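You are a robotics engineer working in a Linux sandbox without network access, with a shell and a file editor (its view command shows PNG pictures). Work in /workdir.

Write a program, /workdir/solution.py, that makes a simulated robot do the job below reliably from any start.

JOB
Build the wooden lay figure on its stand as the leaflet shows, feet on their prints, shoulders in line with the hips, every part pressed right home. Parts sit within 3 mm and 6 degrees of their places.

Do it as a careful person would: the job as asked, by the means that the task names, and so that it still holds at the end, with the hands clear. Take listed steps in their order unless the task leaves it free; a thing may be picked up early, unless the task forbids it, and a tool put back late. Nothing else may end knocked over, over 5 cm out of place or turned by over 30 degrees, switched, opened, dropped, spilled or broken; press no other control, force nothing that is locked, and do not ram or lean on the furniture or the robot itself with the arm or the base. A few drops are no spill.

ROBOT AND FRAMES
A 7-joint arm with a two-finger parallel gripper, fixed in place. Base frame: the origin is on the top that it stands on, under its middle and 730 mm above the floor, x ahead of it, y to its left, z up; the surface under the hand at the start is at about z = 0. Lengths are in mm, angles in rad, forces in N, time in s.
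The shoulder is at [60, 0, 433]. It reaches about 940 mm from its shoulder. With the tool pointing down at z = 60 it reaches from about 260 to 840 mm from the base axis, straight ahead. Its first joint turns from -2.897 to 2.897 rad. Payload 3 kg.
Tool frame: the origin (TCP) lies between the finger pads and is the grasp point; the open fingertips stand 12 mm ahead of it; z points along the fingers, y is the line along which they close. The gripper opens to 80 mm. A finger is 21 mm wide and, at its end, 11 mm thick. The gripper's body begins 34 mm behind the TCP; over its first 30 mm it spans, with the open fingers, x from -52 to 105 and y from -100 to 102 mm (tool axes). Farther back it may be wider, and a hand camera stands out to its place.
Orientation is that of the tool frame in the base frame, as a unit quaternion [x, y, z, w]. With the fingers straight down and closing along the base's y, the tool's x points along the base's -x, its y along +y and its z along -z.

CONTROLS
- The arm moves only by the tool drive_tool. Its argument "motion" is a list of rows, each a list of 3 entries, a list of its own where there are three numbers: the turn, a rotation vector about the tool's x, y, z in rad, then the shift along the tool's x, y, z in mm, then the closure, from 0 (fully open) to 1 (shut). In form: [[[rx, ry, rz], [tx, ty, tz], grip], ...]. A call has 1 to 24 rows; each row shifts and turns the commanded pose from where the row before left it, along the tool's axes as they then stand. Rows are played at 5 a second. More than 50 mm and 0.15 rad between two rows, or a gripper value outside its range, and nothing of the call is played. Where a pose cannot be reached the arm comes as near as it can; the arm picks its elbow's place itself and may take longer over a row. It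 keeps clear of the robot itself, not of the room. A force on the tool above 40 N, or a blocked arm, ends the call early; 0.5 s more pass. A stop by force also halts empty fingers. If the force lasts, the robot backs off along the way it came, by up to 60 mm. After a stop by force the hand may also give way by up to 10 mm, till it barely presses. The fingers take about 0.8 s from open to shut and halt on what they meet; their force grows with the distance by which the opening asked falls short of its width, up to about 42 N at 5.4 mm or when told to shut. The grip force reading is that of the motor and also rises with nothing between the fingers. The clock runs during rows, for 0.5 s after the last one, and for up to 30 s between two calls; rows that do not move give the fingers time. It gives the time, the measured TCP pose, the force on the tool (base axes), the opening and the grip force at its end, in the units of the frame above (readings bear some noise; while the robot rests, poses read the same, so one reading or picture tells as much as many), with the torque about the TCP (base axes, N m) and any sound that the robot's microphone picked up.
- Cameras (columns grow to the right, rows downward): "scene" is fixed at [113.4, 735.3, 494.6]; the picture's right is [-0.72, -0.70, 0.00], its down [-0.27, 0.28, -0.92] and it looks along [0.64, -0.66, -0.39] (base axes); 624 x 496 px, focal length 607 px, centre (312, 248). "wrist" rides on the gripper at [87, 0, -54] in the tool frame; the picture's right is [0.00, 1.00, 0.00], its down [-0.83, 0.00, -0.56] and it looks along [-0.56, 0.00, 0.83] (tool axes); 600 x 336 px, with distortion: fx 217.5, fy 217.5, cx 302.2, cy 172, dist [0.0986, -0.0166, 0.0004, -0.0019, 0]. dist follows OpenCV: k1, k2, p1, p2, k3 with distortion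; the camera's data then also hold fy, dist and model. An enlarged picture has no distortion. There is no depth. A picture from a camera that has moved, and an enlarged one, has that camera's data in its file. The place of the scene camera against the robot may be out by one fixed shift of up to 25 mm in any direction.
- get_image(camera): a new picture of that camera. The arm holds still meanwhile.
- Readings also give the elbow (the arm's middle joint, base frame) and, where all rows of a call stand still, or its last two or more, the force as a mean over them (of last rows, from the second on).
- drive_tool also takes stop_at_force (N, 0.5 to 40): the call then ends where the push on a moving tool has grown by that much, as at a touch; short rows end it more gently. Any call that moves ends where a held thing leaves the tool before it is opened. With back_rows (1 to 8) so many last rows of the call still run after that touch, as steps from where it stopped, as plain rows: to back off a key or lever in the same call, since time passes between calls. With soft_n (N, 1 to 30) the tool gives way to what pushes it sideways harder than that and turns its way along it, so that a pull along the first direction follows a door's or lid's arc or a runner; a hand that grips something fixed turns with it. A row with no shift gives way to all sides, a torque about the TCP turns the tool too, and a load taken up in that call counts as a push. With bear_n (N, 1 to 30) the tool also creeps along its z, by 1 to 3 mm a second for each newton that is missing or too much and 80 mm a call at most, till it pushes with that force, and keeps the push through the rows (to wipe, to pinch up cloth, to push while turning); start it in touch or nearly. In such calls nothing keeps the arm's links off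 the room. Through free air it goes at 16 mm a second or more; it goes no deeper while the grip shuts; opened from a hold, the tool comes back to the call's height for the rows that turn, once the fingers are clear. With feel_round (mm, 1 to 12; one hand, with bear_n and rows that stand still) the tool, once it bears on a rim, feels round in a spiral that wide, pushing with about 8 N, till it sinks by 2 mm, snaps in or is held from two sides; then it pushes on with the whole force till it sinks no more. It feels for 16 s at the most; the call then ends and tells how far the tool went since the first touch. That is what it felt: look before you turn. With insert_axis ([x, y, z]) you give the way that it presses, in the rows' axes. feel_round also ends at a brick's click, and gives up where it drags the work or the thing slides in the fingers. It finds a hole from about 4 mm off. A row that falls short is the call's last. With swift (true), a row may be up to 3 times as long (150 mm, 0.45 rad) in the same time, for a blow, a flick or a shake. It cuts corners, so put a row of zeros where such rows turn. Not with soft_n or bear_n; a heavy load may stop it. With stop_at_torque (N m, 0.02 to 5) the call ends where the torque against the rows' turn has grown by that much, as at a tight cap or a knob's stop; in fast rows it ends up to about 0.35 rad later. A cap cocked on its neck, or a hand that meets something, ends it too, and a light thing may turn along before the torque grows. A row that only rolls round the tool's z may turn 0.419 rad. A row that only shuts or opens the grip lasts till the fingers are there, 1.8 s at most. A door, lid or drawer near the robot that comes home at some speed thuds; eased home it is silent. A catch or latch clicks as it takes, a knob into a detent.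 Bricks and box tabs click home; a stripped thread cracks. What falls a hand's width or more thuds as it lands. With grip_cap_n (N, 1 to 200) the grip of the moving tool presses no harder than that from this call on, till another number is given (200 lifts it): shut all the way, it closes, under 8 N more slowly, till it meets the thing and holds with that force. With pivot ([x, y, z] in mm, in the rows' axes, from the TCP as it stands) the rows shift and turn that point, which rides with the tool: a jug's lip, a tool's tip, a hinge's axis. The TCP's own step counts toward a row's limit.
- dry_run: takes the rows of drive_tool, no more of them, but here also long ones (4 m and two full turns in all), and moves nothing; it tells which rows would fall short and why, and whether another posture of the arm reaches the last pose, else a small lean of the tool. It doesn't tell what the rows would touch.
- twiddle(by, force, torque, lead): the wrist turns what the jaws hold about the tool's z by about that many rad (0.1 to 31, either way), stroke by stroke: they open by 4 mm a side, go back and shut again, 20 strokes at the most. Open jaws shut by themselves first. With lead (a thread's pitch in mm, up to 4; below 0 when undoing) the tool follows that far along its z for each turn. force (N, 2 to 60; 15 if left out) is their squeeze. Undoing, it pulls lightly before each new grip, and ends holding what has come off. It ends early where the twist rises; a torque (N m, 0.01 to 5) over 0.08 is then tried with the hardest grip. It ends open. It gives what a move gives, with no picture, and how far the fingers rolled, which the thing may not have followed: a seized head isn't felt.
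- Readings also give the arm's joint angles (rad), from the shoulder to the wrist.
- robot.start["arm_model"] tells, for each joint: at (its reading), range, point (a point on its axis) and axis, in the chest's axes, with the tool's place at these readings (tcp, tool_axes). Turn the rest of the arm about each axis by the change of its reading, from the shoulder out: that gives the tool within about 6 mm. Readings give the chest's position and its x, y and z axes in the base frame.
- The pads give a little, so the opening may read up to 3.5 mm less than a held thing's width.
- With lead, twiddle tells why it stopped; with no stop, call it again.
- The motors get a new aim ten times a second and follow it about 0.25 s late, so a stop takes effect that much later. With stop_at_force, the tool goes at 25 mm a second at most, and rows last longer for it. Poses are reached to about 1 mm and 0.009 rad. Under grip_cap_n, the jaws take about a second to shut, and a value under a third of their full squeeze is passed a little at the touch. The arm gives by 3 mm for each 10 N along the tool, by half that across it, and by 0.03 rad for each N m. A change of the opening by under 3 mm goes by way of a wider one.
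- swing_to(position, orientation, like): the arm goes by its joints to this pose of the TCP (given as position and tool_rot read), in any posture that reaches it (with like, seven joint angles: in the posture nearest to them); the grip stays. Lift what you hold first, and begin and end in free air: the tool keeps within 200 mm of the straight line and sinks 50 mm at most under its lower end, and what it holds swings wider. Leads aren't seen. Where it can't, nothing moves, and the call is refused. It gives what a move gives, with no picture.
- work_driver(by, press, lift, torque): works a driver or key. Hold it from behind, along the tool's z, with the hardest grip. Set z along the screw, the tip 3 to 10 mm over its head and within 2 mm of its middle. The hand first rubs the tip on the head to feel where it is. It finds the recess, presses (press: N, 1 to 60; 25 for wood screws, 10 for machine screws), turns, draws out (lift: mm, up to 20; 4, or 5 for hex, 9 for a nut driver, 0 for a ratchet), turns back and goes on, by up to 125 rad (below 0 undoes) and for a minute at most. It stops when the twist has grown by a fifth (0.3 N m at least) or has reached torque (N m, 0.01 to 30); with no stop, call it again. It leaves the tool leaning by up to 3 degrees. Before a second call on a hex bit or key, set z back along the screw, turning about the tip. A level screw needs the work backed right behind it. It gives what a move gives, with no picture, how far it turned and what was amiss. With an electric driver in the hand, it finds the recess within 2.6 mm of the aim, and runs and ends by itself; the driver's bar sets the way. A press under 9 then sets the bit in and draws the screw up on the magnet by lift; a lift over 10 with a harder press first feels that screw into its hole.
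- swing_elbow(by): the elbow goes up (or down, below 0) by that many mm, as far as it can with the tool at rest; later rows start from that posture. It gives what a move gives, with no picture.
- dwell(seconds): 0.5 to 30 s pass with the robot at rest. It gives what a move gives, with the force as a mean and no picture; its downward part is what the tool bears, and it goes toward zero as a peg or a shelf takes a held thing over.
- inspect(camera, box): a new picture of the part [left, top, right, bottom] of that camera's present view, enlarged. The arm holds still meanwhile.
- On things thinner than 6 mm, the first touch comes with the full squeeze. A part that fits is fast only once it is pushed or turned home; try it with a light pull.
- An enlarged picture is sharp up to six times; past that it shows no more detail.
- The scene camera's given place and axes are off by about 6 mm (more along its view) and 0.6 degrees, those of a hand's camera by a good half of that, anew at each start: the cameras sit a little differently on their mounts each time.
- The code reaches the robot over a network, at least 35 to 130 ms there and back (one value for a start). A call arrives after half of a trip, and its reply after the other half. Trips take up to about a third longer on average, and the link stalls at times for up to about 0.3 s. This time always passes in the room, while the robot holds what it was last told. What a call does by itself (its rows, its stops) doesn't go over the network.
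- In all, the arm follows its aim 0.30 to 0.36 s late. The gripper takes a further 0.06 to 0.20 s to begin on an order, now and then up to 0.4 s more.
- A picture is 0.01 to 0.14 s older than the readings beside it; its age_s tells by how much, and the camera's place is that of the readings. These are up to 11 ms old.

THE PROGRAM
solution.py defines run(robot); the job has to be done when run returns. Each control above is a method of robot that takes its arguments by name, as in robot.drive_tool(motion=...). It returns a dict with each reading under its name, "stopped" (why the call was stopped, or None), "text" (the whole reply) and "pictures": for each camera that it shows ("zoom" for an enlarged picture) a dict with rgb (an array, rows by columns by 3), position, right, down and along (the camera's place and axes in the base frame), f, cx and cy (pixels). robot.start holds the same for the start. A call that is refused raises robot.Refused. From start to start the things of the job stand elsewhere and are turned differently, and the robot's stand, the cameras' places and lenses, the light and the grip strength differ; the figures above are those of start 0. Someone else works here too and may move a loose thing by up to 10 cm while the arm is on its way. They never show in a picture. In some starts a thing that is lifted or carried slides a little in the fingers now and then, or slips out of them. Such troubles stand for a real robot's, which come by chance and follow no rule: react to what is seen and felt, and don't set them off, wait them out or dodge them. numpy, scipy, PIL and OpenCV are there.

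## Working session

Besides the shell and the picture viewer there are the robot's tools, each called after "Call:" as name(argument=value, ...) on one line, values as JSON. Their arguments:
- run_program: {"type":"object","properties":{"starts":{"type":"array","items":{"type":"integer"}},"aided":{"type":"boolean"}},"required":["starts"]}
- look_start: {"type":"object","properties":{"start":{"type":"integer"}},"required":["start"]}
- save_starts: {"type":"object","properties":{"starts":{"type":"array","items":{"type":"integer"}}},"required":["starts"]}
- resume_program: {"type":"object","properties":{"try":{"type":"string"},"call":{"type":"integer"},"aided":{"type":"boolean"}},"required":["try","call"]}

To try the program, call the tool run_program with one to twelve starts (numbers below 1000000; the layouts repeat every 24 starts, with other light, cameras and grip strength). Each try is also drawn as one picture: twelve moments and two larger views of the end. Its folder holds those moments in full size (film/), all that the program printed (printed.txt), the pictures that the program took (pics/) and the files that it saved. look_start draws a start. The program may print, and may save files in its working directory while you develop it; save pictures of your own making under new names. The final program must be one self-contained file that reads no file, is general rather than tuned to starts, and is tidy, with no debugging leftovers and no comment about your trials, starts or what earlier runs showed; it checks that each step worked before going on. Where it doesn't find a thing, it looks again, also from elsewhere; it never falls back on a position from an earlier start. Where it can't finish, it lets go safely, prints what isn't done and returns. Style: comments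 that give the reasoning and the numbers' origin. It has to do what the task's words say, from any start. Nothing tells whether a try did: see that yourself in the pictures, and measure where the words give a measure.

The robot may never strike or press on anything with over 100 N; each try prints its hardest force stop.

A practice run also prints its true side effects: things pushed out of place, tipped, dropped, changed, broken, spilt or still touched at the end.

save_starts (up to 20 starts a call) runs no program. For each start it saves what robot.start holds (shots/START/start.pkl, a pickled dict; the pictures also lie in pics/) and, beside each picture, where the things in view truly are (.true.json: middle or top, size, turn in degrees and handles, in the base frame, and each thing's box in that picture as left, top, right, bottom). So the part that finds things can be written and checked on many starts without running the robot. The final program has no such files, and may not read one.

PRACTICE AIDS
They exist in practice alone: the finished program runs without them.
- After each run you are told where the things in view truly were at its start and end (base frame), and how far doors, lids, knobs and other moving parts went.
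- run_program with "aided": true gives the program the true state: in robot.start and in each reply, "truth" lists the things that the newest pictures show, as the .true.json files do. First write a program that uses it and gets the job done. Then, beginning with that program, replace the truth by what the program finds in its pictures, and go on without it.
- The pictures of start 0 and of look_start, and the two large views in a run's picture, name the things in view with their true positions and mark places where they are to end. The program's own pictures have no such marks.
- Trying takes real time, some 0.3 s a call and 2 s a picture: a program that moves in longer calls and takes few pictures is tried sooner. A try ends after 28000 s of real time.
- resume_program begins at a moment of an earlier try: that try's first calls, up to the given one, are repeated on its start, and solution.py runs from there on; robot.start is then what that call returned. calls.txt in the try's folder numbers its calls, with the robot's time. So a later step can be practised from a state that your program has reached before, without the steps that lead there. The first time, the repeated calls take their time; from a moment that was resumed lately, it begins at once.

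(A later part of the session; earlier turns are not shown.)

```bash
cd /workdir; grep -v '^$' runs/032_start13/printed.txt | cut -c1-330 | awk '/HOME foot 1/{f=1} f' | grep -v refit | grep -v lifted | head -120
```

```text
#83 t171   HOME foot 1 open 0
#83 t171   TRUE foot[15.2 10.2 15. ] y-0.1 t0.0
#83 t171 FETCH foot [738.  86.  25.] cost 0.8 w15 c0,7 t11>12 skew 0 to [465. 100.  28.]
#94 t195   measure 0.68 slide [-0.6  0.2  1. ] [-1.2  0.6 -0.6] w 13.3 
#94 t195   mount cost 0.2 tilt 11
#101 t204   measure 0.67 slide [-0.9  0.2  1.1] [-1.   1.2 -0.4] w 13.3 
#104 t208   measure 0.68 slide [-1.3  0.3  1.3] [-1.2  1.1 -0.6] w 13.3 fig 0.63/127 stand [-0.8  0.5 -0.7] y0.2
#110 t217     . drive_tool stopped in row 14: the force on the tool changed b F [-0.5, 0.9, -0.4] w 13.3 ['heard: snap']
#112 t220   press True -0.1:-0,1,-0 -0.1:-1,-1,7
#116 t225   judge base 0.63 foot 0.68/156 [0.1 0.1 0.2] 1.0 
#116 t225   HOME foot 2 open 0
#116 t225   TRUE foot[-14.    8.9  15. ] y-0.1 t0.0 | foot[14.   8.9 15. ] y0.9 t0.0
#116 t225 FETCH shin [759. 265.  42.] cost 0.1 w18 c0,2 t12>12 skew 0 to [466. 100.  48.]
#129 t249   measure 0.81 slide [-1.   0.2  0.8] [-0.1  1.2 -0.1] w 16.7 
#129 t249   mount cost 0.0 tilt 11
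#136 t262   measure 0.78 slide [-1.8  0.1  1.3] [-0.   1.1 -0. ] w 16.7 
#139 t264   measure 0.79 slide [-1.4  0.1  1.1] [ 0.1  0.9 -0.3] w 16.7 fig 0.70/137 stand [-0.3  0.3 -1.1] y0.1
#145 t274     . drive_tool  F [0.3, -0.2, 2.3] w 16.7 ['heard: snap, pop']
#148 t278   press False 0.0:0,-0,2 -0.1:-1,0,8 -0.2:-1,-0,13
#150 t278   measure 0.74 slide [-1.9  0.1  1.3] [ 0.3  2.3 -0.2] w 16.7 fig 0.68/125 stand [-0.3  0.4 -1.4] y-0.0
#154 t283   judge base 0.73 shin 0.73/214 [0.3 0.1 0.3] 0.1 
#154 t283   HOME shin 3 open 1
#154 t283   TRUE shin[-14.5   0.1  53.7] y50.1 t0.0
#154 t283 FETCH shin [365. 215.  42.] cost 0.0 w18 c0,2 t0>0 skew 0 to [495. 100.  47.]
#169 t305   measure 0.80 slide [-2.4  0.3  0.8] [0.1 1.6 0.1] w 16.6 
#169 t305   mount cost 0.0 tilt 2
#175 t313   measure 0.72 slide [-1.6  0.2  0.4] [ 0.2  1.5 -0.8] w 16.6 
#178 t316   measure 0.75 slide [-1.8  0.2  0.4] [ 0.2  1.6 -1.1] w 16.6 fig 0.73/136 stand [-1.3 -0.3 -1.1] y-0.1
#184 t325     . drive_tool  F [0.5, -1.3, 2.6] w 16.6 ['heard: snap, pop']
#188 t331   press False 0.2:0,-1,3 0.1:-1,-0,7 0.1:-0,-1,10 -0.0:-0,1,15
#190 t331   measure 0.74 slide [-1.9  0.2  0.4] [ 0.   0.9 -1.6] w 16.6 fig 0.68/117 stand [-1.2  0.3 -1. ] y-0.1
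#194 t336   judge base 0.68 shin 0.77/223 [0.2 0.2 0.1] 0.3 
#194 t336   HOME shin 4 open 2
#194 t336   TRUE shin[-13.6   0.1  53.3] y50.2 t0.0 | shin[15.4  0.2 53.3] y63.2 t0.0
#194 t336 ahead cpu 22 None
#194 t336 FETCH thigh [500. -13.  47.] cost 0.1 w23 c0,2 t11>11 skew 0 to [465. 100. 104.]
#207 t381   measure 0.71 slide [-2.1  0.3  1.7] [ 0.9  1.1 -2. ] w 21.5 
#207 t381   mount cost 0.0 tilt 11
#211 t386   measure 0.66 slide [-1.3  0.2  1.3] [ 1.1  0.6 -1.9] w 21.5 
#214 t388   measure 0.66 slide [-2.   0.2  1.6] [ 1.   1.  -0.9] w 21.5 fig 0.77/169 stand [-0.6  0.7 -0.7] y0.5
#220 t397     . drive_tool  F [-0.3, 0.4, 3.2] w 21.5 ['heard: snap']
#224 t403   press True 0.2:-0,0,3 0.1:-0,1,8 -0.0:0,-0,11 -0.3:-0,0,14
#228 t407   judge base 0.74 thigh 0.66/191 [0.2 0.2 0.3] 0.7 
#228 t407   HOME thigh 5 open 2
#228 t407   TRUE thigh[ 14.7  -0.3 113.1] y-85.4 t0.0
#228 t407 FETCH thigh [607.  95.  47.] cost 0.2 w23 c0,2 t11>12 skew 0 to [466. 100. 104.]
#240 t424   measure 0.71 slide [-0.7  0.2  1.4] [ 0.1 -0.1  1.1] w 21.9 
#240 t424   mount cost 0.1 tilt 12
#245 t430   measure 0.68 slide [-1.   0.3  1.5] [-0.1 -0.1  0.8] w 21.9 
#248 t434   measure 0.70 slide [-1.5  0.3  1.8] [-0.1  0.2  1. ] w 21.9 fig 0.69/146 stand [-0.6  0.6 -0.6] y0.1
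#251 t440     . drive_tool  F [-0.2, 0.8, 0.0] w 21.9 ['heard: snap']
#255 t446   press True 0.2:-0,1,0 0.1:-1,1,5 -0.0:0,-1,9 -0.0:-1,0,13
#259 t450   judge base 0.70 thigh 0.65/160 [-0.4  0.1  0.2] 0.3 
#259 t450   HOME thigh 6 open 2
#259 t450   TRUE thigh[-14.2  -0.1 113. ] y-80.0 t0.0 | thigh[ 14.8  -0.1 113. ] y-85.0 t0.0
#259 t450 FETCH pelvis [429. 247.  28.] cost 0.9 w33 c0,5 t11>12 skew 0 to [480. 100. 168.]
#273 t476   measure 0.80 slide [0.3 0.2 0.3] [-0.  -0.5 -0.1] w 30.6 
#273 t476   mount cost 0.0 tilt 11
#278 t482   measure 0.66 slide [-0.   0.2  0.7] [-0.6 -0.9  0.2] w 30.6 
#281 t489   measure 0.69 slide [0.1 0.2 0.5] [-0.4 -0.8  0. ] w 30.6 fig 0.74/155 stand [-0.8  0.2 -0.4] y0.0
#285 t497   press False -0.1:1,0,2 -0.0:-1,-0,8 -0.1:0,-1,13
#287 t497   measure 0.67 slide [0.1 0.3 0.4] [-0.7 -0.5 -0.5] w 30.6 fig 0.71/104 stand [-0.7  0.2 -0.5] y-0.2
#291 t502   judge base 0.74 pelvis 0.73/194 [ 0.3 -0.  -0.1] 1.5 
#291 t502   HOME pelvis 7 open 2
#291 t502   TRUE pelvis[ -0.2   0.2 158.9] y179.3 t0.0
#291 t502 FETCH waist [426. -20.  24.] cost 1.6 w26 c0,7 t4>0 skew 0 to [480. 100. 196.]
#298 t524 TROUBLE
Setback: the waist isn't as it was seen.
#332 t573   judge base 0.69 foot 0.59/196 [0.4 0.  0.1] 0.4 | foot 0.60/218 [0.4 0.1 0.1] 0.7 | shin 0.68/267 [0.3 0.1 0.2] 0.2 | shin 0.74/268 [0.9 0.1 0.2] 0.2 | thigh 0.71/282 [1.2 0.4 0.2] 0.3 | thigh 0.71/233 [0.4 0.5 0.1] 0.6 | pelvis 0.69/380 [ 0.4 -0.  -0. ] 1.5 
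#338 t589 survey 26s 6 of 6 strays 0 chest[242 269] neck[266 -26] head[804 244] arm[329  15] arm[252  16] waist[499  -6]
#338 t589 FETCH waist [499.  -6.  22.] cost 1.9 w26 c-3,7 t12>12 skew 0 to [480. 100. 196.]
#351 t624   measure 0.78 slide [-2.   0.2  1. ] [-0.   0.5 -0.2] w 23.6 
#351 t624   mount cost 0.4 tilt 11
#359 t638   measure 0.75 slide [-1.8  0.2  3. ] [ 0.1  0.2 -0.1] w 23.6 
#362 t640   measure 0.76 slide [-2.   0.2  3. ] [0.  0.3 0.2] w 23.6 fig 0.68/94 stand [ 0.4 -0.5 -0.5] y-0.6
#368 t650     . drive_tool  F [-0.2, 0.1, 2.7] w 23.6 ['heard: snap']
#371 t654   press True 0.2:-0,0,3 0.0:1,0,8 -0.1:-0,-1,12
#375 t658   judge base 0.69 waist 0.78/199 [0.3 0.3 0.2] 0.4 
#375 t658   HOME waist 8 open 2
#375 t658   TRUE ball[  0.   -0.  181.9] y-97.5 t0.0
#375 t658 FETCH chest [242. 269.  36.] cost 0.1 w34 c0,2 t12>12 skew 0 to [480. 100. 213.]
#387 t680   measure 0.79 slide [-0.8  0.2  0.1] [-0.4  0.2 -0.9] w 31.5 
#387 t680   mount cost 0.0 tilt 12
#393 t688   measure 0.70 slide [-0.7  0.1  0.2] [-0.2  0.5 -0.3] w 31.5 
#396 t691   measure 0.74 slide [-0.9  0.1  0.2] [-0.3  0.5  0.1] w 31.5 fig 0.70/119 stand [ 0.7 -0.4 -0.3] y-0.6
#397 t695     . drive_tool  F [0.1, 0.4, 1.5] w 31.5 ['heard: snap']
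#402 t701   press True -0.1:0,0,2 0.0:-0,-0,5 -0.1:-0,-1,10 -0.1:-1,-0,11 -0.2:0,0,14
#406 t706   judge base 0.69 chest 0.75/207 [ 0.1 -0.   0.1] 0.2 
#406 t706   HOME chest 9 open 2
#406 t706   TRUE chest[ -0.2  -0.2 211.7] y0.5 t0.0
#406 t706 FETCH arm [252.  16.  74.] cost 1.7 w15 c0,2 t1>3 skew 0 to [498. 100. 257.]
#422 t744   measure 0.67 slide [-1.1  0.2 -0.6] [ 0.5 -2.8  1. ] w 16.3 
#422 t744   mount cost 0.0 tilt 1
#430 t759   measure 0.73 slide [-1.4 -0.1 -0.2] [ 0.2 -3.5  1.2] w 16.3 
#433 t761   measure 0.71 slide [-1.3 -0.1 -0.1] [ 0.4 -3.1  1.3] w 16.3 fig 0.69/88 stand [ 1.  -0.3 -0.2] y-0.6
#441 t774   press False -0.2:0,-0,2 -1.0:-0,-0,4 -2.1:1,-0,5 -2.7:0,-0,5 -3.4:1,0,6
#443 t774   measure 0.65 slide [-1.  -0.3  1.2] [0.8 6.4 1.4] w 16.3 fig 0.46/80 stand [-0.3  0.2 -0.2] y-0.6
#447 t787   judge base 0.51 arm 0.54/100 [ 1.9 -1.3 -0.7] 1.5 AMISS arm
#461 t806   judge base 0.70 foot 0.58/225 [1.4 0.8 0.4] 3.5 | foot 0.57/215 [0.5 0.3 1.3] 3.4 | shin 0.67/269 [0.5 0.1 1.3] 1.5 | shin 0.70/285 [1.3 0.5 0.3] 1.3 | thigh 0.66/257 [3.1 0.7 0.3] 1.0 | thigh 0.72/242 [2.6 0.8 1.2] 0.9 | pelvis 0.67/302 [4.4 0.7 0.7] 2.3 | waist 0.68/242 [5.2 0.5 0.7] 0.9 | chest 0.51/339 [6.3 1.  1
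#471 t822   judge base 0.71 foot 0.55/313 [0.4 0.3 0.3] 3.2 | foot 0.56/287 [-0.   0.1  1.2] 3.3 | shin 0.69/388 [1.  0.2 1.5] 1.7 | shin 0.71/474 [1.1 0.4 0.4] 1.8 | thigh 0.67/446 [3.2 0.6 0.2] 1.4 | thigh 0.72/339 [2.8 0.6 1.3] 1.6 | pelvis 0.67/479 [4.8 0.4 0.6] 2.5 | waist 0.72/341 [5.8 0.3 0.7] 1.4 | chest 0.71/418 [6.5 0.
#471 t822   HOME arm 10 open 2
#471 t822   TRUE arm[ 44.8  -1.3 183.6] y179.6 t5.0
#471 t822 RESEAT thigh
#485 t858   press False -0.1:0,-1,4 0.0:1,-1,9 -0.1:-1,-1,15
#489 t865   judge base 0.50 thigh 0.68/118 [1.6 0.8 0.1] 0.6 
#489 t865   HOME thigh 10 open 2
#489 t865   TRUE thigh[-10.2   0.1 113.6] y-75.4 t2.0 | thigh[ 18.8  -0.6 112.6] y-83.4 t2.0
#489 t865 FETCH arm [329.  15.  73.] cost 1.6 w14 c0,2 t2>3 skew 0 to [461. 101. 257.]
#504 t905   measure 0.74 slide [ 0.6 -0.  -0.1] [ 0.2  0.1 -0.9] w 15.9 
#504 t905   mount cost 0.2 tilt 3
#513 t921   measure 0.68 slide [-1.3 -0.2  1.8] [ 0.1 -0.7 -1.2] w 15.9 
#516 t924   measure 0.62 slide [-1.  -0.1  1.5] [ 0.2  0.  -1.5] w 15.9 fig 0.48/108 stand [ 1.4 -1.5 -0.6] y-0.9
#521 t928   measure 0.66 slide [-0.6 -0.   1. ] [ 0.1 -0.3 -1.5] w 15.9 fig 0.53/108 stand [ 1.5 -1.2 -0.9] y-1.1
#527 t937     . drive_tool stopped in row 11: the force on the tool changed b F [-0.6, 0.1, 3.2] w 15.9 []
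#531 t942   press False 11.9:-1,0,3 11.9:-0,0,3 12.2:-0,0,3 11.7:-1,0,4
#535 t945   measure 0.59 slide [-1.2  1.1  6.2] [  0.3 -12.2  -0.5] w 15.9 fig 0.41/111 stand [ 2.2 -0.5 -1.2] y-1.1
#542 t960   measure 0.53 slide [0.4 1.5 5.1] [ -4.4 -19.7  -2.2] w 15.9 fig 0.50/108 stand [ 1.5 -0.7 -1.4] y-1.3
#549 t975   measure 0.72 slide [-10.6  -0.2   5.8] [  0.6 -12.9  -0.3] w 15.9 fig 0.36/102 stand [ 1.3 -0.2 -1.4] y-1.3
#564 t1007   press False -0.5:1,-0,-1 -2.8:1,-1,-0 -4.5:0,1,0 -6.8:0,0,-0 -9.1:-0,-1,1 -10.3:0,0,2 -11.4:-0,-0,4 -11.8:-0,1,5 -12.2:0,1,7
#566 t1007   measure 0.77 slide [-8.8 -0.1  3.9] [  0.3 -13.   -1.9] w 15.8 fig 0.38/101 stand [ 1.4 -0.4 -1.7] y-1.3
```

```bash
cd /workdir; for d in runs/028* runs/030* runs/032*; do echo "== $d $(grep END $d/printed.txt)"; grep -v '^$' $d/printed.txt | grep -E "heard|HOME" | sed -E 's/ t[0-9]+ +//; s/\. (drive_tool|inspect|swing_to)( stopped in row [0-9]+)?.*F (\[[^]]*\]) w ([0-9.]+) \[.heard: (.*).\]/<\5 w\4>/; s/HOME ([a-z]+) [0-9]+ open /\1:/; s/^#[0-9]+//' | tr '\n' ' ' | cut -c1-520; echo; done
```

```text
== runs/028_start0 #542 t995 END built 13 setbacks 0 open 0 cpu 247
foot:1 <snap w3.5> foot:1 <snap, snap w16.5> shin:0 <snap w16.2> shin:0 <snap w21.5> thigh:0 <snap w21.4> thigh:0 pelvis:0 <snap w24.8> waist:0 <snap w31.2> chest:0 arm:0 arm:0 <snap w12.6> neck:0 <snap w23.3> head:0 

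== runs/028_start19 #523 t861 END built 13 setbacks 0 open 0 cpu 142
<snap w12.5> foot:0 <snap w12.3> foot:0 <snap w16.2> shin:0 <snap w16.4> shin:0 <snap w20.9> thigh:0 <snap w21.1> thigh:0 pelvis:0 <snap w24.7> waist:0 <snap w52.4> chest:0 arm:0 arm:0 <snap w13.2> neck:0 <snap w23.1> head:0 head:0 head:0 

== runs/028_start3 #938 t1681 END built 13 setbacks 2 open 1 cpu 478
<snap w13.1> foot:0 <snap w13.5> <pop w13.5> foot:1 <snap, pop w16.6> shin:2 <snap, snap w16.4> shin:1 <snap w21.2> thigh:1 <snap w21.5> thigh:1 pelvis:1 <snap w23.9> waist:1 <snap w31.3> chest:1 arm:1 arm:1 <snap w13.4> neck:1 <snap w23.3> head:1 head:1 head:1 

== runs/028_start9 #566 t994 END built 9 setbacks 6 open 0 cpu 588
<snap w14.8> foot:0 <snap w13.4> foot:0 <snap w16.1> shin:0 <snap w16.6> shin:0 <snap w21.1> thigh:0 <snap w21.3> thigh:0 pelvis:0 <snap w23.8> waist:0 <snap w31.3> chest:0 thigh:0 

== runs/030_start1 #332 t763 END built 1 setbacks 6 open 0 cpu 323
<snap w3.7> foot:0 

== runs/030_start2 #686 t1224 END built 13 setbacks 1 open 0 cpu 229
<snap w14.7> foot:0 <snap w13.4> foot:0 <pop w16.5> shin:2 <snap w16.4> shin:2 <snap, snap, snap w21.3> thigh:0 <snap w21.3> thigh:0 pelvis:0 <snap w25.2> waist:0 <snap w31.1> chest:0 arm:0 arm:0 <snap w13.8> neck:0 <snap w23.3> head:0 

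== runs/030_start4 #631 t1013 END built 13 setbacks 1 open 0 cpu 177
<snap w14.8> <pop w31.1> foot:1 foot:2 <snap, snap w16.4> shin:1 <snap, snap w16.7> shin:0 <snap w21.6> thigh:0 <snap w21.4> thigh:0 pelvis:0 <snap w24.7> waist:0 <snap w31.6> chest:0 arm:0 arm:0 <snap w13.6> neck:0 <snap w23.3> head:0 

== runs/030_start5 #568 t922 END built 13 setbacks 1 open 0 cpu 142
<snap w14.5> foot:0 <snap w13.3> foot:0 <snap w16.3> shin:0 <snap w16.3> shin:0 <snap w21.3> thigh:0 <snap w21.1> thigh:0 pelvis:0 <snap w25.0> waist:0 <snap w31.3> chest:0 arm:0 arm:0 <snap w13.2> neck:0 <snap w23.1> head:0 

== runs/030_start6 #1121 t2172 END built 7 setbacks 6 open -2 cpu 537
<snap w13.3> foot:0 <snap w13.5> foot:0 <snap w16.3> shin:0 <snap w16.3> shin:0 <snap w21.0> thigh:0 <snap w21.2> thigh:0 pelvis:0 <snap w23.7> waist:0 <snap w31.4> chest:0 <thud w31.2> pelvis:-2 <thud w68.0> pelvis:-2 

== runs/030_start7 #626 t1088 END built 13 setbacks 2 open 0 cpu 231
<snap w14.7> foot:0 <snap w13.0> foot:0 <snap w16.5> shin:0 <snap w16.6> shin:0 <snap w21.5> thigh:0 <snap w21.1> thigh:0 pelvis:0 <snap w25.5> waist:0 <snap w31.5> chest:0 arm:0 arm:0 <snap w13.8> neck:0 <snap w23.0> head:0 

== runs/030_start8 #761 t1292 END built 13 setbacks 0 open 1 cpu 252
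<snap w13.2> foot:0 <snap w13.4> foot:0 <snap, pop w16.5> shin:1 <snap w16.4> shin:1 <snap w21.2> thigh:1 <snap w21.5> thigh:1 pelvis:1 <snap w24.6> waist:1 <snap w31.4> chest:1 arm:1 arm:1 <snap w12.4> neck:1 <snap w23.1> head:1 head:1 head:1 

== runs/030_start9 #653 t1162 END built 13 setbacks 3 open 0 cpu 337
<snap w14.7> foot:0 <snap w13.5> foot:0 <snap w16.4> shin:0 <snap w16.4> shin:0 <snap w21.1> thigh:0 <snap w21.3> thigh:0 pelvis:0 <snap w25.8> waist:0 <snap w31.4> chest:0 arm:0 arm:0 <snap w12.9> neck:0 <snap w23.3> head:0 

== runs/032_start1 #583 t1055 END built 13 setbacks 0 open 0 cpu 255
<snap w3.6> foot:0 <snap w13.9> foot:0 <snap w16.8> shin:0 <snap w16.9> shin:0 <snap w21.6> thigh:0 <snap w21.8> thigh:0 pelvis:0 <snap w25.5> waist:0 <snap w52.3> chest:0 arm:0 arm:0 <snap w13.2> neck:0 <snap w23.1> head:0 

== runs/032_start10 #942 t1864 END built 6 setbacks 6 open -2 cpu 594
<snap w14.7> <pop w30.9> foot:1 <snap w14.5> foot:1 <snap w16.5> shin:1 <snap, snap w16.4> shin:0 <snap w21.2> thigh:0 <snap w21.8> thigh:0 pelvis:0 <snap w25.8> waist:0 <snap w31.7> chest:0 

== runs/032_start11 #516 t882 END built 13 setbacks 0 open 0 cpu 149
<snap w13.5> foot:0 <snap w13.6> foot:0 <snap w16.2> shin:0 <snap w16.5> shin:0 <snap w21.5> thigh:0 <snap w21.4> thigh:0 pelvis:0 <snap w24.1> waist:0 <snap w31.5> chest:0 arm:0 arm:0 <snap w12.9> neck:0 <snap w23.1> head:0 

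== runs/032_start12 #517 t900 END built 13 setbacks 0 open 0 cpu 166
<snap w12.4> foot:0 <snap w13.0> foot:0 <snap w16.7> shin:0 <snap w16.2> shin:0 <snap w21.0> thigh:0 <snap w21.4> thigh:0 pelvis:0 <snap w25.1> waist:0 <snap w30.9> chest:0 arm:0 arm:0 <snap w13.6> neck:0 <snap w22.9> head:0 

== runs/032_start13 #1017 t2093 END built 0 setbacks 6 open -6 cpu 740
<snap w13.6> foot:0 <snap w13.3> foot:0 <snap, pop w16.7> shin:1 <snap, pop w16.6> shin:2 <snap w21.5> thigh:2 <snap w21.9> thigh:2 pelvis:2 <snap w23.6> waist:2 <snap w31.5> chest:2 arm:2 thigh:2 <thud w29.6> <thud, thud w29.6> 

== runs/032_start14 #540 t883 END built 13 setbacks 0 open 0 cpu 159
<snap w14.5> foot:0 <snap w13.2> foot:0 <snap w16.0> shin:0 <snap w16.2> shin:0 <snap w21.4> thigh:0 <snap w21.2> thigh:0 pelvis:0 <snap w25.0> waist:0 <snap w52.2> chest:0 arm:0 arm:0 <snap w13.5> neck:0 <snap w23.1> head:0 

== runs/032_start15 #887 t1683 END built 13 setbacks 0 open 0 cpu 410
<snap w14.4> foot:0 <snap w13.2> foot:0 <snap w16.4> shin:0 <snap w16.4> shin:0 <snap w20.8> thigh:0 <snap w21.4> thigh:0 pelvis:0 <snap w23.7> waist:0 <snap w52.2> chest:0 arm:0 arm:0 <snap w13.3> neck:0 <snap w22.5> head:0 

== runs/032_start16 #526 t882 END built 13 setbacks 0 open 0 cpu 151
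<snap w14.8> foot:0 <snap w13.6> foot:0 <snap w16.9> shin:0 <snap w16.8> shin:0 <snap w21.1> thigh:0 <snap w21.3> thigh:0 pelvis:0 <snap w25.7> waist:0 <snap w31.3> chest:0 arm:0 arm:0 <snap w12.8> neck:0 <snap w23.1> head:0 

== runs/032_start17 #764 t1353 END built 13 setbacks 1 open 1 cpu 271
foot:1 <snap w13.5> foot:1 <snap w16.3> shin:1 <snap w16.4> shin:1 <snap w21.2> thigh:1 <snap w21.0> thigh:1 pelvis:1 <snap w25.5> waist:1 <snap w31.2> chest:1 arm:1 arm:1 <snap w13.1> neck:1 <snap w22.7> head:1 head:1 head:1 

== runs/032_start6 #650 t1358 END built 6 setbacks 6 open -2 cpu 766
<snap w13.3> foot:0 <snap w13.4> foot:0 <snap w16.4> shin:0 <snap w16.4> shin:0 <snap w21.3> thigh:0 <snap w21.6> thigh:0 pelvis:0 <snap w23.9> waist:0 <snap w31.3> chest:0 <thud, thud, thud w0.0> <thud w0.0> 
```

```bash
cd /workdir; for d in runs/028* runs/030* runs/032*; do echo "== $d"; grep -v '^$' $d/printed.txt | awk '/FETCH/{k=$4; c=$0} /mount cost/{m=$NF} /press/{if(k=="arm"){ $1="";$2=""; print m, $0}}' | cut -c1-200; done
```

```text
== runs/028_start0
11   press False -0.1:-0,-0,0 -0.2:-1,-1,4 -0.2:0,-0,4 -0.7:-2,0,8
7   press False -0.2:-1,-0,4 -0.3:0,0,5 -0.6:1,0,5 -0.7:0,-0,6 -0.7:1,1,5 -1.1:0,0,7
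== runs/028_start19
12   press False 0.2:-0,-0,2 -0.1:-0,-0,5 -0.2:-2,-1,8
7   press False 0.1:0,-0,2 -0.2:0,0,4 -0.5:0,0,6 -0.7:1,-0,5 -0.7:-0,0,6 -1.0:1,-0,7
== runs/028_start3
91   press False -0.3:0,0,2 -1.1:0,0,4 -1.3:0,-0,5 -2.0:-0,0,7
9   press False -0.3:-0,1,4 -0.4:-0,0,5 -0.7:-1,0,7
== runs/028_start9
24   press False -0.6:3,-1,2 -0.5:0,-1,10
== runs/030_start1
== runs/030_start2
60   press False -0.3:-1,-0,2 -1.3:-0,-2,6
9   press False 0.2:0,1,3 0.0:0,0,4 -0.2:1,0,6 -0.6:1,1,8
== runs/030_start4
91   press False 0.0:1,-0,3 -1.4:-0,-0,4 -2.0:-1,-0,4 -2.5:-1,-0,5 -2.7:-0,-1,7
10   press False -0.1:1,-0,3 -0.5:1,1,5 -0.7:0,1,5 -1.5:1,0,7
== runs/030_start5
24   press False -0.1:-1,1,2 0.0:-1,-2,6 -0.4:-1,-2,7
8   press False -0.5:0,0,2 -1.0:-0,-0,5 -1.0:1,-0,4 -1.3:0,0,6 -1.6:1,0,6
== runs/030_start6
== runs/030_start7
61   press False 0.2:1,0,3 -0.2:2,0,5 -0.9:1,0,7
25   press False 0.2:-1,0,2 -0.1:-1,-0,6 -0.7:-1,-0,7
== runs/030_start8
90   press False -0.2:-0,0,2 -0.6:-1,0,5 -1.4:0,1,5 -1.7:0,-0,5 -2.5:-0,-0,6 -2.5:-1,-0,6 -2.7:0,0,6 -3.3:-1,-1,8
8   press False 0.0:0,0,2 -0.5:-0,0,4 -1.0:0,0,5 -1.3:0,0,6 -1.5:1,0,6
== runs/030_start9
2   press False -0.0:0,0,2 -0.4:-2,0,6
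9   press False -0.6:0,0,4 -1.5:1,1,6 -1.7:1,0,6 -1.8:2,-0,6 -1.8:0,-1,7
== runs/032_start1
11   press False 0.5:-0,0,-0 -0.8:-0,0,3 -1.0:-0,-0,6
11   press False -0.4:1,1,2 -0.9:1,1,5 -1.0:1,1,5 -1.2:1,0,7
== runs/032_start10
89   press False 0.0:-0,-1,1 -1.2:-0,0,4 -1.8:0,-1,5 -2.3:-0,1,6 -2.3:-0,1,6 -2.9:-1,0,6
== runs/032_start11
22   press False 0.0:-1,1,3 -0.3:0,-0,5 -0.4:-1,-0,8
9   press False 0.5:1,0,2 0.1:0,-0,4 -0.4:1,-0,6 -0.4:2,-1,6
== runs/032_start12
15   press False 0.2:0,-1,3 -0.4:-1,-1,6 -0.4:-1,-0,5 -0.7:0,-2,6
8   press False -0.0:1,-0,4 -0.2:1,1,5 -0.7:2,1,7
== runs/032_start13
1   press False -0.2:0,-0,2 -1.0:-0,-0,4 -2.1:1,-0,5 -2.7:0,-0,5 -3.4:1,0,6
1   press False -0.1:0,-1,4 0.0:1,-1,9 -0.1:-1,-1,15
3   press False 11.9:-1,0,3 11.9:-0,0,3 12.2:-0,0,3 11.7:-1,0,4
3   press False -0.5:1,-0,-1 -2.8:1,-1,-0 -4.5:0,1,0 -6.8:0,0,-0 -9.1:-0,-1,1 -10.3:0,0,2 -11.4:-0,-0,4 -11.8:-0,1,5 -12.2:0,1,7
== runs/032_start14
24   press False 0.4:-1,0,3 0.3:-1,1,5 -0.0:-2,0,7
8   press False -0.5:1,-0,3 -0.5:2,0,4 -0.9:1,-0,6
== runs/032_start15
91   press False 15.9:1,-0,0 15.6:1,0,6
91   press False 16.3:0,0,1 15.9:-1,-0,7
91   press False 0.3:0,0,4 -0.3:-1,0,9
3   press False 0.0:1,0,3 -0.4:2,0,6 -0.7:0,-0,6
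== runs/032_start16
23   press False 0.0:-1,0,4 -0.3:-0,0,4 -0.5:-2,-1,7
11   press False 0.4:0,-1,2 -0.1:0,1,6
== runs/032_start17
90   press False 0.1:-0,-0,3 0.1:-0,-0,4 -0.2:-0,-1,6
8   press False 0.8:0,0,-0 -0.2:1,1,3 -1.0:0,0,4 -1.2:1,0,7
== runs/032_start6
```

```bash
cd /workdir; cat exp/t4.py; ls exp; ls runs | tr '\n' ' '; grep -l "t4\|latch experiment" runs/*/solution.py
```

```text
np.set_printoptions(suppress=True, precision=2, linewidth=170)
def run(controls):
    b=Builder(controls); R=b.robot; w=b.world
    class Spy:
        def __getattr__(s,n):
            f=getattr(controls,n)
            if n in('start','Refused'): return f
            def g(**k):
                r=f(**k); G['h']+=[l[7:] for l in r['text'].splitlines() if l.startswith('heard')]
                if 'moment' in r and n!='inspect': G['m']=np.array(r['moment'])
                return r
            return g
    G={'h':[]}; R.controls=Spy()
    def L(tag): print(' ',tag,'F',R.force,'M',G['m'],G['h'] or ''); h=G['h']; G['h']=[]; return ' '.join(h)
    b.advance(); b.advance()
    def push(tag,levels=(3,6,6,10,14)):
        for n in levels:
            R.bear(n)
            if 'snap' in L('%s push %d'%(tag,n)): return True
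    def relax():
        R.play(R.pause(6),soft_n=1); L('relax')
    for kind in ('foot','foot','shin'):
        m=b.choose(); b.fetch(m); w.step_clear(w.space()); b.measure()
        stop=homes_of(w,w.held).stop(inv(w.held.pose),m.width); seat=inv(w.stand)@stop.place
        w.travel(w.space(),*stop.laden); b.measure(); b.hover(seat,stop.lift)
        print(kind,'tilt',np.degrees(np.arccos(-R.tool[2,2])).round(),'w',m.width); b.press(seat); L('pressed')
        home=min(w.due()[1], key=lambda home: norm((home - seat)[:3, 3]))
        if len(w.built)!=1:
            for name,ax in (('tiltx',R.tool[:3,0]),('tilty',R.tool[:3,1])):
                R.bear(2); mouth=apply(R.tool,w.held.pose[:3,3]); T0=R.tool.copy(); piv=w.held.pose[:3,3].tolist(); n=0
                for i in range(8):
                    R.play([[(np.radians(.7)*ax@R.tool[:3,:3]).tolist(),[0,0,0],1]]+R.pause(),pivot=piv); n+=1
                    if 'pop' in L('%s %.1f'%(name,np.degrees(norm(rotvec(inv(T0)@R.tool))))): break
                if not push('tilted',(5,10)):
                    R.play([[rotvec(inv(R.tool)@T0).tolist(),[0,0,0],1]]+R.pause(),pivot=piv); L('back')
                    if not push('upright'): relax(); push('relaxed')
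            R.bear(3)
            for i in range(8):
                R.drive(shift(0,.7,0)@R.tool)
                if 'pop' in L('side'): break
            if not push('side'): relax(); push('relaxed')
            R.bear(2)
        for i in range(8):
            R.drive(shift(0,0,.7)@R.tool)
            if 'pop' in L('pull'): break
        if len(w.built)==0: push('again')
        w.built.append((kind,home)); b.let_go(stop); L('let go')
        if len(w.built)>1:
            R.open_to(0); top=apply(w.stand@home,[0,0,HEIGHT[kind]+10]); T=pose(stop.tool[:3,:3]); T=swing(T[:3,2],-EZ)@T
            goal=shift(*top+[0,0,12.3])@T@shift(0,-4,0)
            R.feel_to(shift(0,0,25)@goal,8); R.settle(shift(0,0,25)@goal,np.zeros(3)); R.drive(shift(0,0,-2)@goal,1.5,stop_at_force=2); L('touch')
            push('top',(2,4,6,10,14)); R.drive(shift(0,0,60)@R.tool,8); L('off')
    print('latched',R.latched)
e1.py
e2.py
e3.py
e4.py
e5.py
e6.py
lib0.py
r1.py
t1.py
t2.py
t3.py
t4.py
t5.py
003_start9 004_start9 005_start9 006_start9 007_start9 008_start19 009_start10 010_start21 011_start0 012_start26 012_start47 013_start25 013_start28 013_start31 013_start32 013_start33 013_start38 013_start39 013_start41 014_start0 014_start19 014_start21 014_start9 015_start9 016_start21 017_start21 018_start21 019_start21 020_start21 021_start21 022_start0 022_start19 022_start21 022_start9 023_start0 024_start0 025_start0 025_start19 025_start21 025_start9 026_start0 027_start21 028_start0 028_start19 028_start3 028_start9 029_start13 029_start21 029_start22 030_start1 030_start2 030_start4 030_start5 030_start6 030_start7 030_start8 030_start9 031_start4 031_start6 031_start7 032_start1 032_start10 032_start11 032_start12 032_start13 032_start14 032_start15 032_start16 032_start17 032_start6 
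```

```bash
cd /workdir; grep -v '^$' runs/032_start17/printed.txt | cut -c1-250 | head -60 | tail -56; grep -v '^$' runs/032_start6/printed.txt | cut -c1-250 | awk '/HOME chest/{f=1} f' | head -50
```

```text
#49 t72 choose cpu 17
#49 t72 FETCH foot [611. 631.  23.] cost 2.9 w15 c-6,5 t34>34 skew 0 to [491. 350.  28.]
#55 t134   refit 0.73 [-0.1  0.2  0.2]
#59 t144   lifted w 14.5
#61 t144   measure 0.71 slide [-0.5 -0.1  0.2] [-0.2 -1.   0.2] w 14.5 
#61 t144   mount cost 1.2 tilt 36
#66 t151   measure 0.58 slide [-0.6 -0.2  0.3] [-0.2 -0.8  0.5] w 14.5 
#69 t161 TROUBLE
Setback: the figure isn't where it was.
#72 t175   POSTURE [ 0.99  0.41  0.03  2.46  1.14 -0.47 -3.6 ] [ 0.42  0.01 -0.46  0.07 -0.28  0.13  0.34]
#106 t222 survey 11s 12 of 12 strays 0 chest[578 417] pelvis[248 162] thigh[683 522] thigh[508 219] shin[629 285] head[602 479] shin[345 294] waist_[434  49] foot[349 387] neck[448 427] arm[434 173] arm_[401 245]
#108 t222   measure 0.67 slide [-0.8 -0.2  0.7] [-0.9 -1.   1.9] w 14.5 
#108 t222   PARK
#114 t245     . drive_tool stopped in row 6: the force on the tool changed by F [0.1, -0.8, -0.2] w 14.4 []
#116 t252 FETCH foot [349. 387.  23.] cost 0.5 w15 c0,5 t11>12 skew 0 to [491. 350.  28.]
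#121 t269   refit 0.71 [-0.7 -0.   0.1]
#127 t280   lifted w 14.8
#129 t280   measure 0.75 slide [-0.6 -0.3 -0.5] [-0.6  0.7 -0.9] w 14.8 
#129 t280   mount cost 0.4 tilt 13
#133 t284   measure 0.74 slide [-0.6 -0.3 -0.5] [-0.6  1.1 -1.1] w 14.8 
#136 t288   measure 0.77 slide [-1.  -0.3 -0.1] [-0.4  1.3 -1. ] w 14.8 fig 0.64/180 stand [-0.5  1.  -0.6] y0.0
#138 t293     . drive_tool stopped in row 14: the force on the tool changed b F [-0.2, -0.7, 0.2] w 14.7 []
#144 t301   press False 0.0:-0,-1,0 -0.1:-2,-1,5 -0.2:-3,-3,10 -0.2:-2,-1,12 -0.2:-3,-1,12 -0.2:-3,0,14
#146 t301   measure 0.70 slide [-1.4 -0.3  0. ] [-0.6  0.3 -1.3] w 14.7 fig 0.57/140 stand [-0.4  1.1 -0.7] y-0.1
#150 t307   judge base 0.66 foot 0.75/167 [-0.2  0.1  0.1] 0.7 
#150 t307   HOME foot 1 open 1
#150 t307   TRUE foot[14.   8.7 15.5] y1.2 t0.0
#150 t307 FETCH foot [248. 283.  23.] cost 1.0 w15 c3,7 t0>0 skew 0 to [470. 330.  28.]
#154 t317   refit 0.81 [-0.   1.1 -0.1]
#160 t329   lifted w 13.5
#162 t329   measure 0.77 slide [-0.4 -0.3  0.1] [-0.2 -0.3 -0.4] w 13.5 
#162 t329   mount cost 0.4 tilt 0
#169 t341   measure 0.77 slide [-0.  -0.3 -0.1] [ 0.1 -0.   0.1] w 13.5 
#172 t345   measure 0.73 slide [-0.6 -0.3  0.4] [0.1 0.2 0.1] w 13.5 fig 0.59/122 stand [ 0.  -0.6 -0.6] y-0.2
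#174 t350     . drive_tool stopped in row 14: the force on the tool changed b F [0.2, -0.7, -0.3] w 13.5 ['heard: snap']
#179 t357   press True 0.2:0,-1,-0 0.2:-5,-2,6 0.3:-4,-2,10 0.3:-3,-4,12 0.3:-3,-1,15
#183 t363   judge base 0.62 foot 0.71/169 [ 0.1 -0.  -0. ] 0.3 
#183 t363   HOME foot 2 open 1
#183 t363   TRUE foot[-14.8  10.3  15.4] y0.2 t0.0 | foot[13.5 10.4 15.4] y1.2 t0.0
#183 t363 FETCH shin [629. 285.  42.] cost 0.0 w18 c0,2 t0>0 skew 0 to [492. 349.  48.]
#188 t370   refit 0.78 [ 0.   0.  -0.5]
#193 t381   lifted w 16.3
#195 t381   measure 0.85 slide [-0.9 -0.3  0.3] [0.3 0.4 0. ] w 16.3 
#195 t381   mount cost 0.0 tilt 1
#203 t395   measure 0.86 slide [-0.5 -0.2  0.1] [0.2 0.5 0.2] w 16.3 
#206 t398   measure 0.87 slide [-0.8 -0.2  0.3] [0.1 0.4 0.7] w 16.3 fig 0.72/153 stand [-0.4  0.5 -0.7] y-0.1
#209 t404     . drive_tool stopped in row 14: the force on the tool changed b F [-0.1, -0.2, 0.6] w 16.3 ['heard: snap']
#215 t412   press True 0.2:-0,-0,1 0.2:-1,-1,5 0.1:-3,-2,11 0.1:-1,-2,12 0.1:-2,-1,12 0.1:-0,-2,13
#219 t416   judge base 0.66 shin 0.86/219 [-0.2  0.3  0.3] 0.2 
#219 t416   HOME shin 3 open 1
#219 t416   TRUE shin[-14.3  -0.6  53.5] y-2.9 t0.0
#219 t416 FETCH shin [345. 294.  41.] cost 0.0 w18 c0,2 t0>0 skew 0 to [491. 350.  47.]
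#224 t423   refit 0.88 [-0.3  0.3 -0.1]
#232 t437   lifted w 16.3
#234 t437   measure 0.86 slide [ 0.2 -0.3  0.5] [-0.5  0.6  0.2] w 16.3 
#234 t437   mount cost 0.1 tilt 1
#451 t786   HOME chest 9 open 0
#451 t786   TRUE chest[  0.8   0.5 212.7] y-0.5 t0.0
#451 t786 FETCH arm [252. 116.  73.] cost 1.4 w15 c0,5 t19>17 skew 0 to [497. 200. 257.]
#457 t809   refit 0.56 [-0.2 -1.2  0.1]
#460 t814     . drive_tool  F [-4.1, 0.8, 0.5] w 13.4 []
#461 t815     . drive_tool stopped in row 3: the force on the tool changed by F [-3.8, 0.0, -1.1] w 13.7 []
#461 t815 TROUBLE
Setback: a move was stopped (stopped in row 3: the force on the tool changed by as much as was asked; the commanded pose now lies on the row's line, as far along as the tool got).
#462 t819     . drive_tool  F [1.6, 2.0, -16.2] w 13.2 []
#463 t825     . drive_tool stopped in row 12: the held thing left the tool; t F [-0.7, 0.7, -0.3] w 0.0 ['heard: thud, thud, thud']
#463 t825 TROUBLE
Setback: a carry was stopped (stopped in row 12: the held thing left the tool; the commanded pose is now the measured one).
#496 t881   judge base 0.74 foot 0.61/191 [-0.1  0.4  0.2] 1.0 | foot 0.60/215 [-0.2  0.2  0.2] 0.6 | shin 0.79/323 [-0.1  0.1  0.1] 0.3 | shin 0.75/335 [0.  0.3 0.1] 0.7 | thigh 0.64/292 [-0.2  0.5  1.2] 1.2 | thigh 0.71/346 [-0.3  0.8  0.1] 1.0 | p
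#496 t881 TROUBLE
Setback: there is no place to look from.
#507 t929     . swing_to  F [0.0, 0.7, -0.1] w 0.0 ['heard: thud']
#526 t959   judge base 0.64 foot 0.56/194 [ 0.1 -0.1  0.2] 1.7 | foot 0.65/222 [-0.2  0.2  0.2] 0.4 | shin 0.79/343 [-0.1 -0.1  0.1] 0.1 | shin 0.81/334 [ 0.1 -0.   0.1] 0.1 | thigh 0.66/450 [ 0.1  0.1 -0. ] 0.1 | thigh 0.69/469 [-0.2  0.2  0. ] 0.3 
#582 t1144   judge base 0.64 foot 0.60/213 [-0.  -0.1  0.1] 1.6 | foot 0.67/195 [-0.2 -0.1  0.1] 0.7 | shin 0.76/277 [-0.3  0.3  0.1] 0.5 | shin 0.81/323 [-0.1  0.2  0.1] 0.3 | thigh 0.67/444 [-0.3  0.4  0.1] 0.5 | thigh 0.71/426 [-0.3  0.4  0.1] 0.5
#582 t1144 TROUBLE
Setback: there is no place to look from.
#613 t1226   judge base 0.67 foot 0.58/201 [-0.1  0.1  0.4] 1.8 | foot 0.60/211 [-0.   0.1  0. ] 1.1 | shin 0.78/330 [ 0.1 -0.1  0.1] 0.4 | shin 0.81/308 [ 0.5 -0.6  0.2] 0.8 | thigh 0.66/442 [ 0.1  0.1 -0. ] 0.2 | thigh 0.70/458 [-0.2  0.4 -0. ] 0.3
#615 t1261   POSTURE [-1.42 -0.68  0.28  2.99  0.54  1.44 -2.12] [ 0.6   0.27 -0.14 -0.27 -0.27 -0.08  0.64]
#615 t1261     . swing_to the arm was blocked; the commanded pose is now the F [-0.2, 0.8, -0.6] w 0.0 []
#615 t1261 TROUBLE
Setback: a swing was stopped (the arm was blocked; the commanded pose is now the measured one).
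#648 t1326   judge base 0.66 foot 0.57/190 [-0.1 -0.2  0.1] 1.5 | foot 0.63/211 [-0.2  0.   0.1] 0.6 | shin 0.78/336 [-0.1 -0.2  0.1] 0.1 | shin 0.81/326 [ 0.  -0.2  0.1] 0.1 | thigh 0.67/444 [-0.   0.1 -0. ] 0.2 | thigh 0.70/453 [-0.2  0.2 -0. ] 0.3
#648 t1326 TROUBLE
Setback: there is no place to look from.
Not done: pelvis, waist, chest, arm, arm, neck, head not on the figure.
#650 t1358 END built 6 setbacks 6 open -2 cpu 766
```

```bash
cd /workdir; for d in runs/0{14,15,16,17,18,19,2}*; do grep -v '^$' $d/printed.txt | awk -v d=$d '/FETCH/{k=$4; if($2=="FETCH")k=$3} /press|PRESS/{if(k=="pelvis"||k=="arm"){ print d,k,$0}}' | cut -c1-220; done | head -50; grep -v '^$' runs/026_start0/printed.txt | cut -c1-150 | head -120
```

```text
runs/022_start0 pelvis       press 0.5 [ 0.1 -0.8  0.6] []
runs/022_start0 pelvis       press 0.5 [ 0.9 -1.2  0.2] []
runs/022_start0 pelvis       press 0.1 [ 0.8 -0.1  1.9] []
runs/022_start0 pelvis       press 0.1 [-1.8  0.4  4.1] []
runs/022_start0 pelvis       press 0.1 [-0.8  0.2  4.7] []
runs/022_start0 pelvis       press 0.3 [-1.5 -0.3  7. ] []
runs/022_start0 pelvis       press 0.2 [-1.7 -0.9  9.3] []
runs/022_start0 pelvis       press 0.2 [-2.   0.2  8.6] []
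runs/022_start0 pelvis       press 0.2 [-1.7 -0.4 10.6] []
runs/022_start0 pelvis       press -0.1 [-2.2 -0.8 11.2] []
runs/022_start0 pelvis       press 1.1 [-0.1  0.7 -0.2] []
runs/022_start0 pelvis       press -0.0 [0.3 0.4 0.3] []
runs/022_start0 pelvis       press -0.1 [-0.8  1.3  2.7] []
runs/022_start0 pelvis       press -0.1 [-0.4  0.   3.7] []
runs/022_start0 pelvis       press -0.1 [-0.6 -0.5  5.6] []
runs/022_start0 pelvis       press -0.1 [-0.2  0.2  6.7] []
runs/022_start0 pelvis       press -0.2 [-0.4  0.5  4.9] []
runs/022_start0 pelvis       press -0.2 [-0.9 -1.   8.3] []
runs/022_start0 pelvis       press -0.2 [-0.9  0.7 10.4] []
runs/022_start0 pelvis       press -0.4 [-1.4 -0.4 12.5] []
runs/022_start0 pelvis       press 0.5 [0.3 0.6 0. ] []
runs/022_start0 pelvis       press 0.1 [ 0.1 -0.3  2.2] []
runs/022_start0 pelvis       press 0.1 [-0.5 -1.1  3.3] []
runs/022_start0 pelvis       press -0.0 [-0.3 -0.6  3.8] []
runs/022_start0 pelvis       press -0.0 [-1.4 -0.3  7.6] []
runs/022_start0 pelvis       press -0.0 [-1.9  0.1  9.3] []
runs/022_start0 pelvis       press -0.1 [-2.2 -0.6  8.3] []
runs/022_start0 pelvis       press -0.1 [-1.5 -0.7 10.5] []
runs/022_start0 pelvis       press -0.5 [-2.3  0.1 12.5] []
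runs/022_start0 pelvis       press -0.5 [-1.8 -0.2 12.1] []
runs/022_start0 pelvis       press -0.1 [-0.9 -0.2  0.9] []
runs/022_start0 pelvis       press -0.1 [-0.9 -0.2  3.3] []
runs/022_start0 pelvis       press -0.1 [-0.5  0.1  2.3] []
runs/022_start0 pelvis       press -0.1 [-0.9 -0.3  5.1] []
runs/022_start0 pelvis       press 0.0 [-0.4  0.   7.7] []
runs/022_start0 pelvis       press 0.0 [-2.1 -0.2  8.2] []
runs/022_start0 pelvis       press 0.0 [-2.4 -1.  10.7] []
runs/022_start0 pelvis       press 0.0 [-0.9 -0.3 12.2] []
runs/022_start0 pelvis       press 0.0 [-1.4 -0.4 12.7] []
runs/022_start0 pelvis       press 0.0 [-2.4 -0.4 15.5] []
runs/022_start0 pelvis       press 2.2 [ 0.4 -0.2  0.5] []
runs/022_start0 pelvis       press 0.9 [-0.2 -0.6  0.2] []
runs/022_start0 pelvis       press 0.1 [ 0.6 -1.5  0.7] []
runs/022_start0 pelvis       press -0.1 [ 1.1 -1.6  3.3] []
runs/022_start0 pelvis       press -0.2 [-1.2 -0.9  4.5] []
runs/022_start0 pelvis       press -0.2 [0.6 0.4 5.4] []
runs/022_start0 pelvis       press -0.1 [ 0.  -0.5  6.6] []
runs/022_start0 pelvis       press -0.1 [ 0.7 -0.7  9.3] []
runs/022_start0 pelvis       press -0.2 [-1.  -1.  10.7] []
runs/022_start0 pelvis       press -0.2 [-1.2 -1.  10.4] []
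start [0. 0. 0.] [-0.5 -0.6  1.8] 0 23.1 pe1,0,[168.0, 206.0]/0 pi16,2,[255.0, 283.0]/68 he0,0,[272.0, 307.0]/2 
(0, 0, -8) [ 0.6 -0.2 -4.5] [-1.   0.   7.7] 0 23.1 pe3,1,[168.0, 207.0]/2 pi20,2,[255.0, 288.0]/44 he1,-1,[267.0, 302.0]/1 
(0, 0, -1.5) [ 0.3  0.  -4.6] [-1.8 -0.2  9.2] 0 23.1 pe3,1,[168.0, 207.0]/2 pi20,2,[256.0, 289.0]/41 he1,0,[267.0, 302.0]/1 
(0, 0, -1.5) [ 0.9  0.  -4.7] [-2.5 -0.6 12.7] 0 23.1 pe3,1,[168.0, 207.0]/2 pi21,2,[256.0, 289.0]/41 he1,0,[267.0, 302.0]/1 
(0, 0, -1.5) [ 1.3  0.1 -4.5] [-1.6 -1.  15.3] 0 23.1 pe3,1,[168.0, 207.0]/2 pi21,2,[256.0, 289.0]/41 he2,0,[267.0, 302.0]/1 
(0, 0, -1.5) [ 1.1 -0.2 -4.6] [-3.   0.5 15.9] 0 23.1 pe4,1,[168.0, 207.0]/1 pi21,2,[256.0, 289.0]/40 he2,0,[267.0, 302.0]/1 
(0, 0, -1.5) [ 2.3  0.  -4.9] [-2.5 -0.7 20.7] 0 23.1 pe4,1,[168.0, 207.0]/2 pi22,2,[256.0, 289.0]/41 he2,0,[267.0, 302.0]/1 
(0, 0, -1.5) [ 2.7 -0.2 -4.9] [-2.3 -0.6 22.9] 0 23.1 pe4,1,[168.0, 207.0]/2 pi22,2,[256.0, 289.0]/41 he3,0,[267.0, 302.0]/1 
(0, 0, -1.5) [ 2.7  0.4 -5. ] [-3.6  0.1 23.6] 0 23.1 pe4,1,[168.0, 207.0]/2 pi22,2,[256.0, 289.0]/40 he3,0,[267.0, 302.0]/1 
(0, 0, 2) [ 2.5 -0.4 -5. ] [-1.8  0.2 21.8] 0 23.1 pe4,1,[168.0, 207.0]/2 pi22,2,[256.0, 290.0]/40 he3,-1,[267.0, 302.0]/1 
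(0, 0, 2) [ 1.9 -0.3 -4.9] [-3.2 -0.1 16.8] 0 23.1 pe4,1,[168.0, 207.0]/2 pi21,2,[257.0, 290.0]/40 he2,-1,[267.0, 302.0]/1 
(0, 0, 2) [ 1.8 -0.2 -4.8] [-2.3 -0.2 13.7] 0 23.1 pe4,1,[168.0, 207.0]/2 pi21,2,[257.0, 290.0]/40 he2,-1,[267.0, 302.0]/1 
(0, 0, 2) [ 0.4 -0.3 -4.4] [-3.   0.5 10.1] 0 23.1 pe3,1,[168.0, 207.0]/1 pi20,2,[257.0, 290.0]/40 he1,-1,[267.0, 302.0]/1 
(0, 0, 2) [ 0.6 -0.8 -4.3] [-0.8 -0.5  8.2] 0 23.1 pe3,1,[168.0, 207.0]/2 pi20,1,[257.0, 290.0]/40 he1,-1,[267.0, 302.0]/1 
(0, 0, 2) [ 0.3 -0.2 -4.1] [-0.4  0.1  4.7] 0 23.1 pe3,1,[168.0, 208.0]/2 pi20,2,[257.0, 290.0]/40 he1,-1,[268.0, 302.0]/1 
(0, 0, 2) [ 0.  -0.7 -4.1] [-1.8  0.3  0. ] 0 23.1 pe2,0,[168.0, 208.0]/2 pi20,2,[258.0, 291.0]/39 he0,-1,[268.0, 303.0]/1 
open [ 0.  -0.7 -4.1] [0.1 0.1 0.6] 0 49.9 pe1,0,[168.0, 206.0]/0 pi16,1,[255.0, 286.0]/56 he-154,-2,[1.0, 39.0]/86 
(0, 0, 45) [ 1.  -0.1 41.8] [0.  0.4 0.6] 0 49.9 pe1,0,[168.0, 206.0]/0 pi16,1,[255.0, 286.0]/57 he-153,2,[2.0, 38.0]/84 
```

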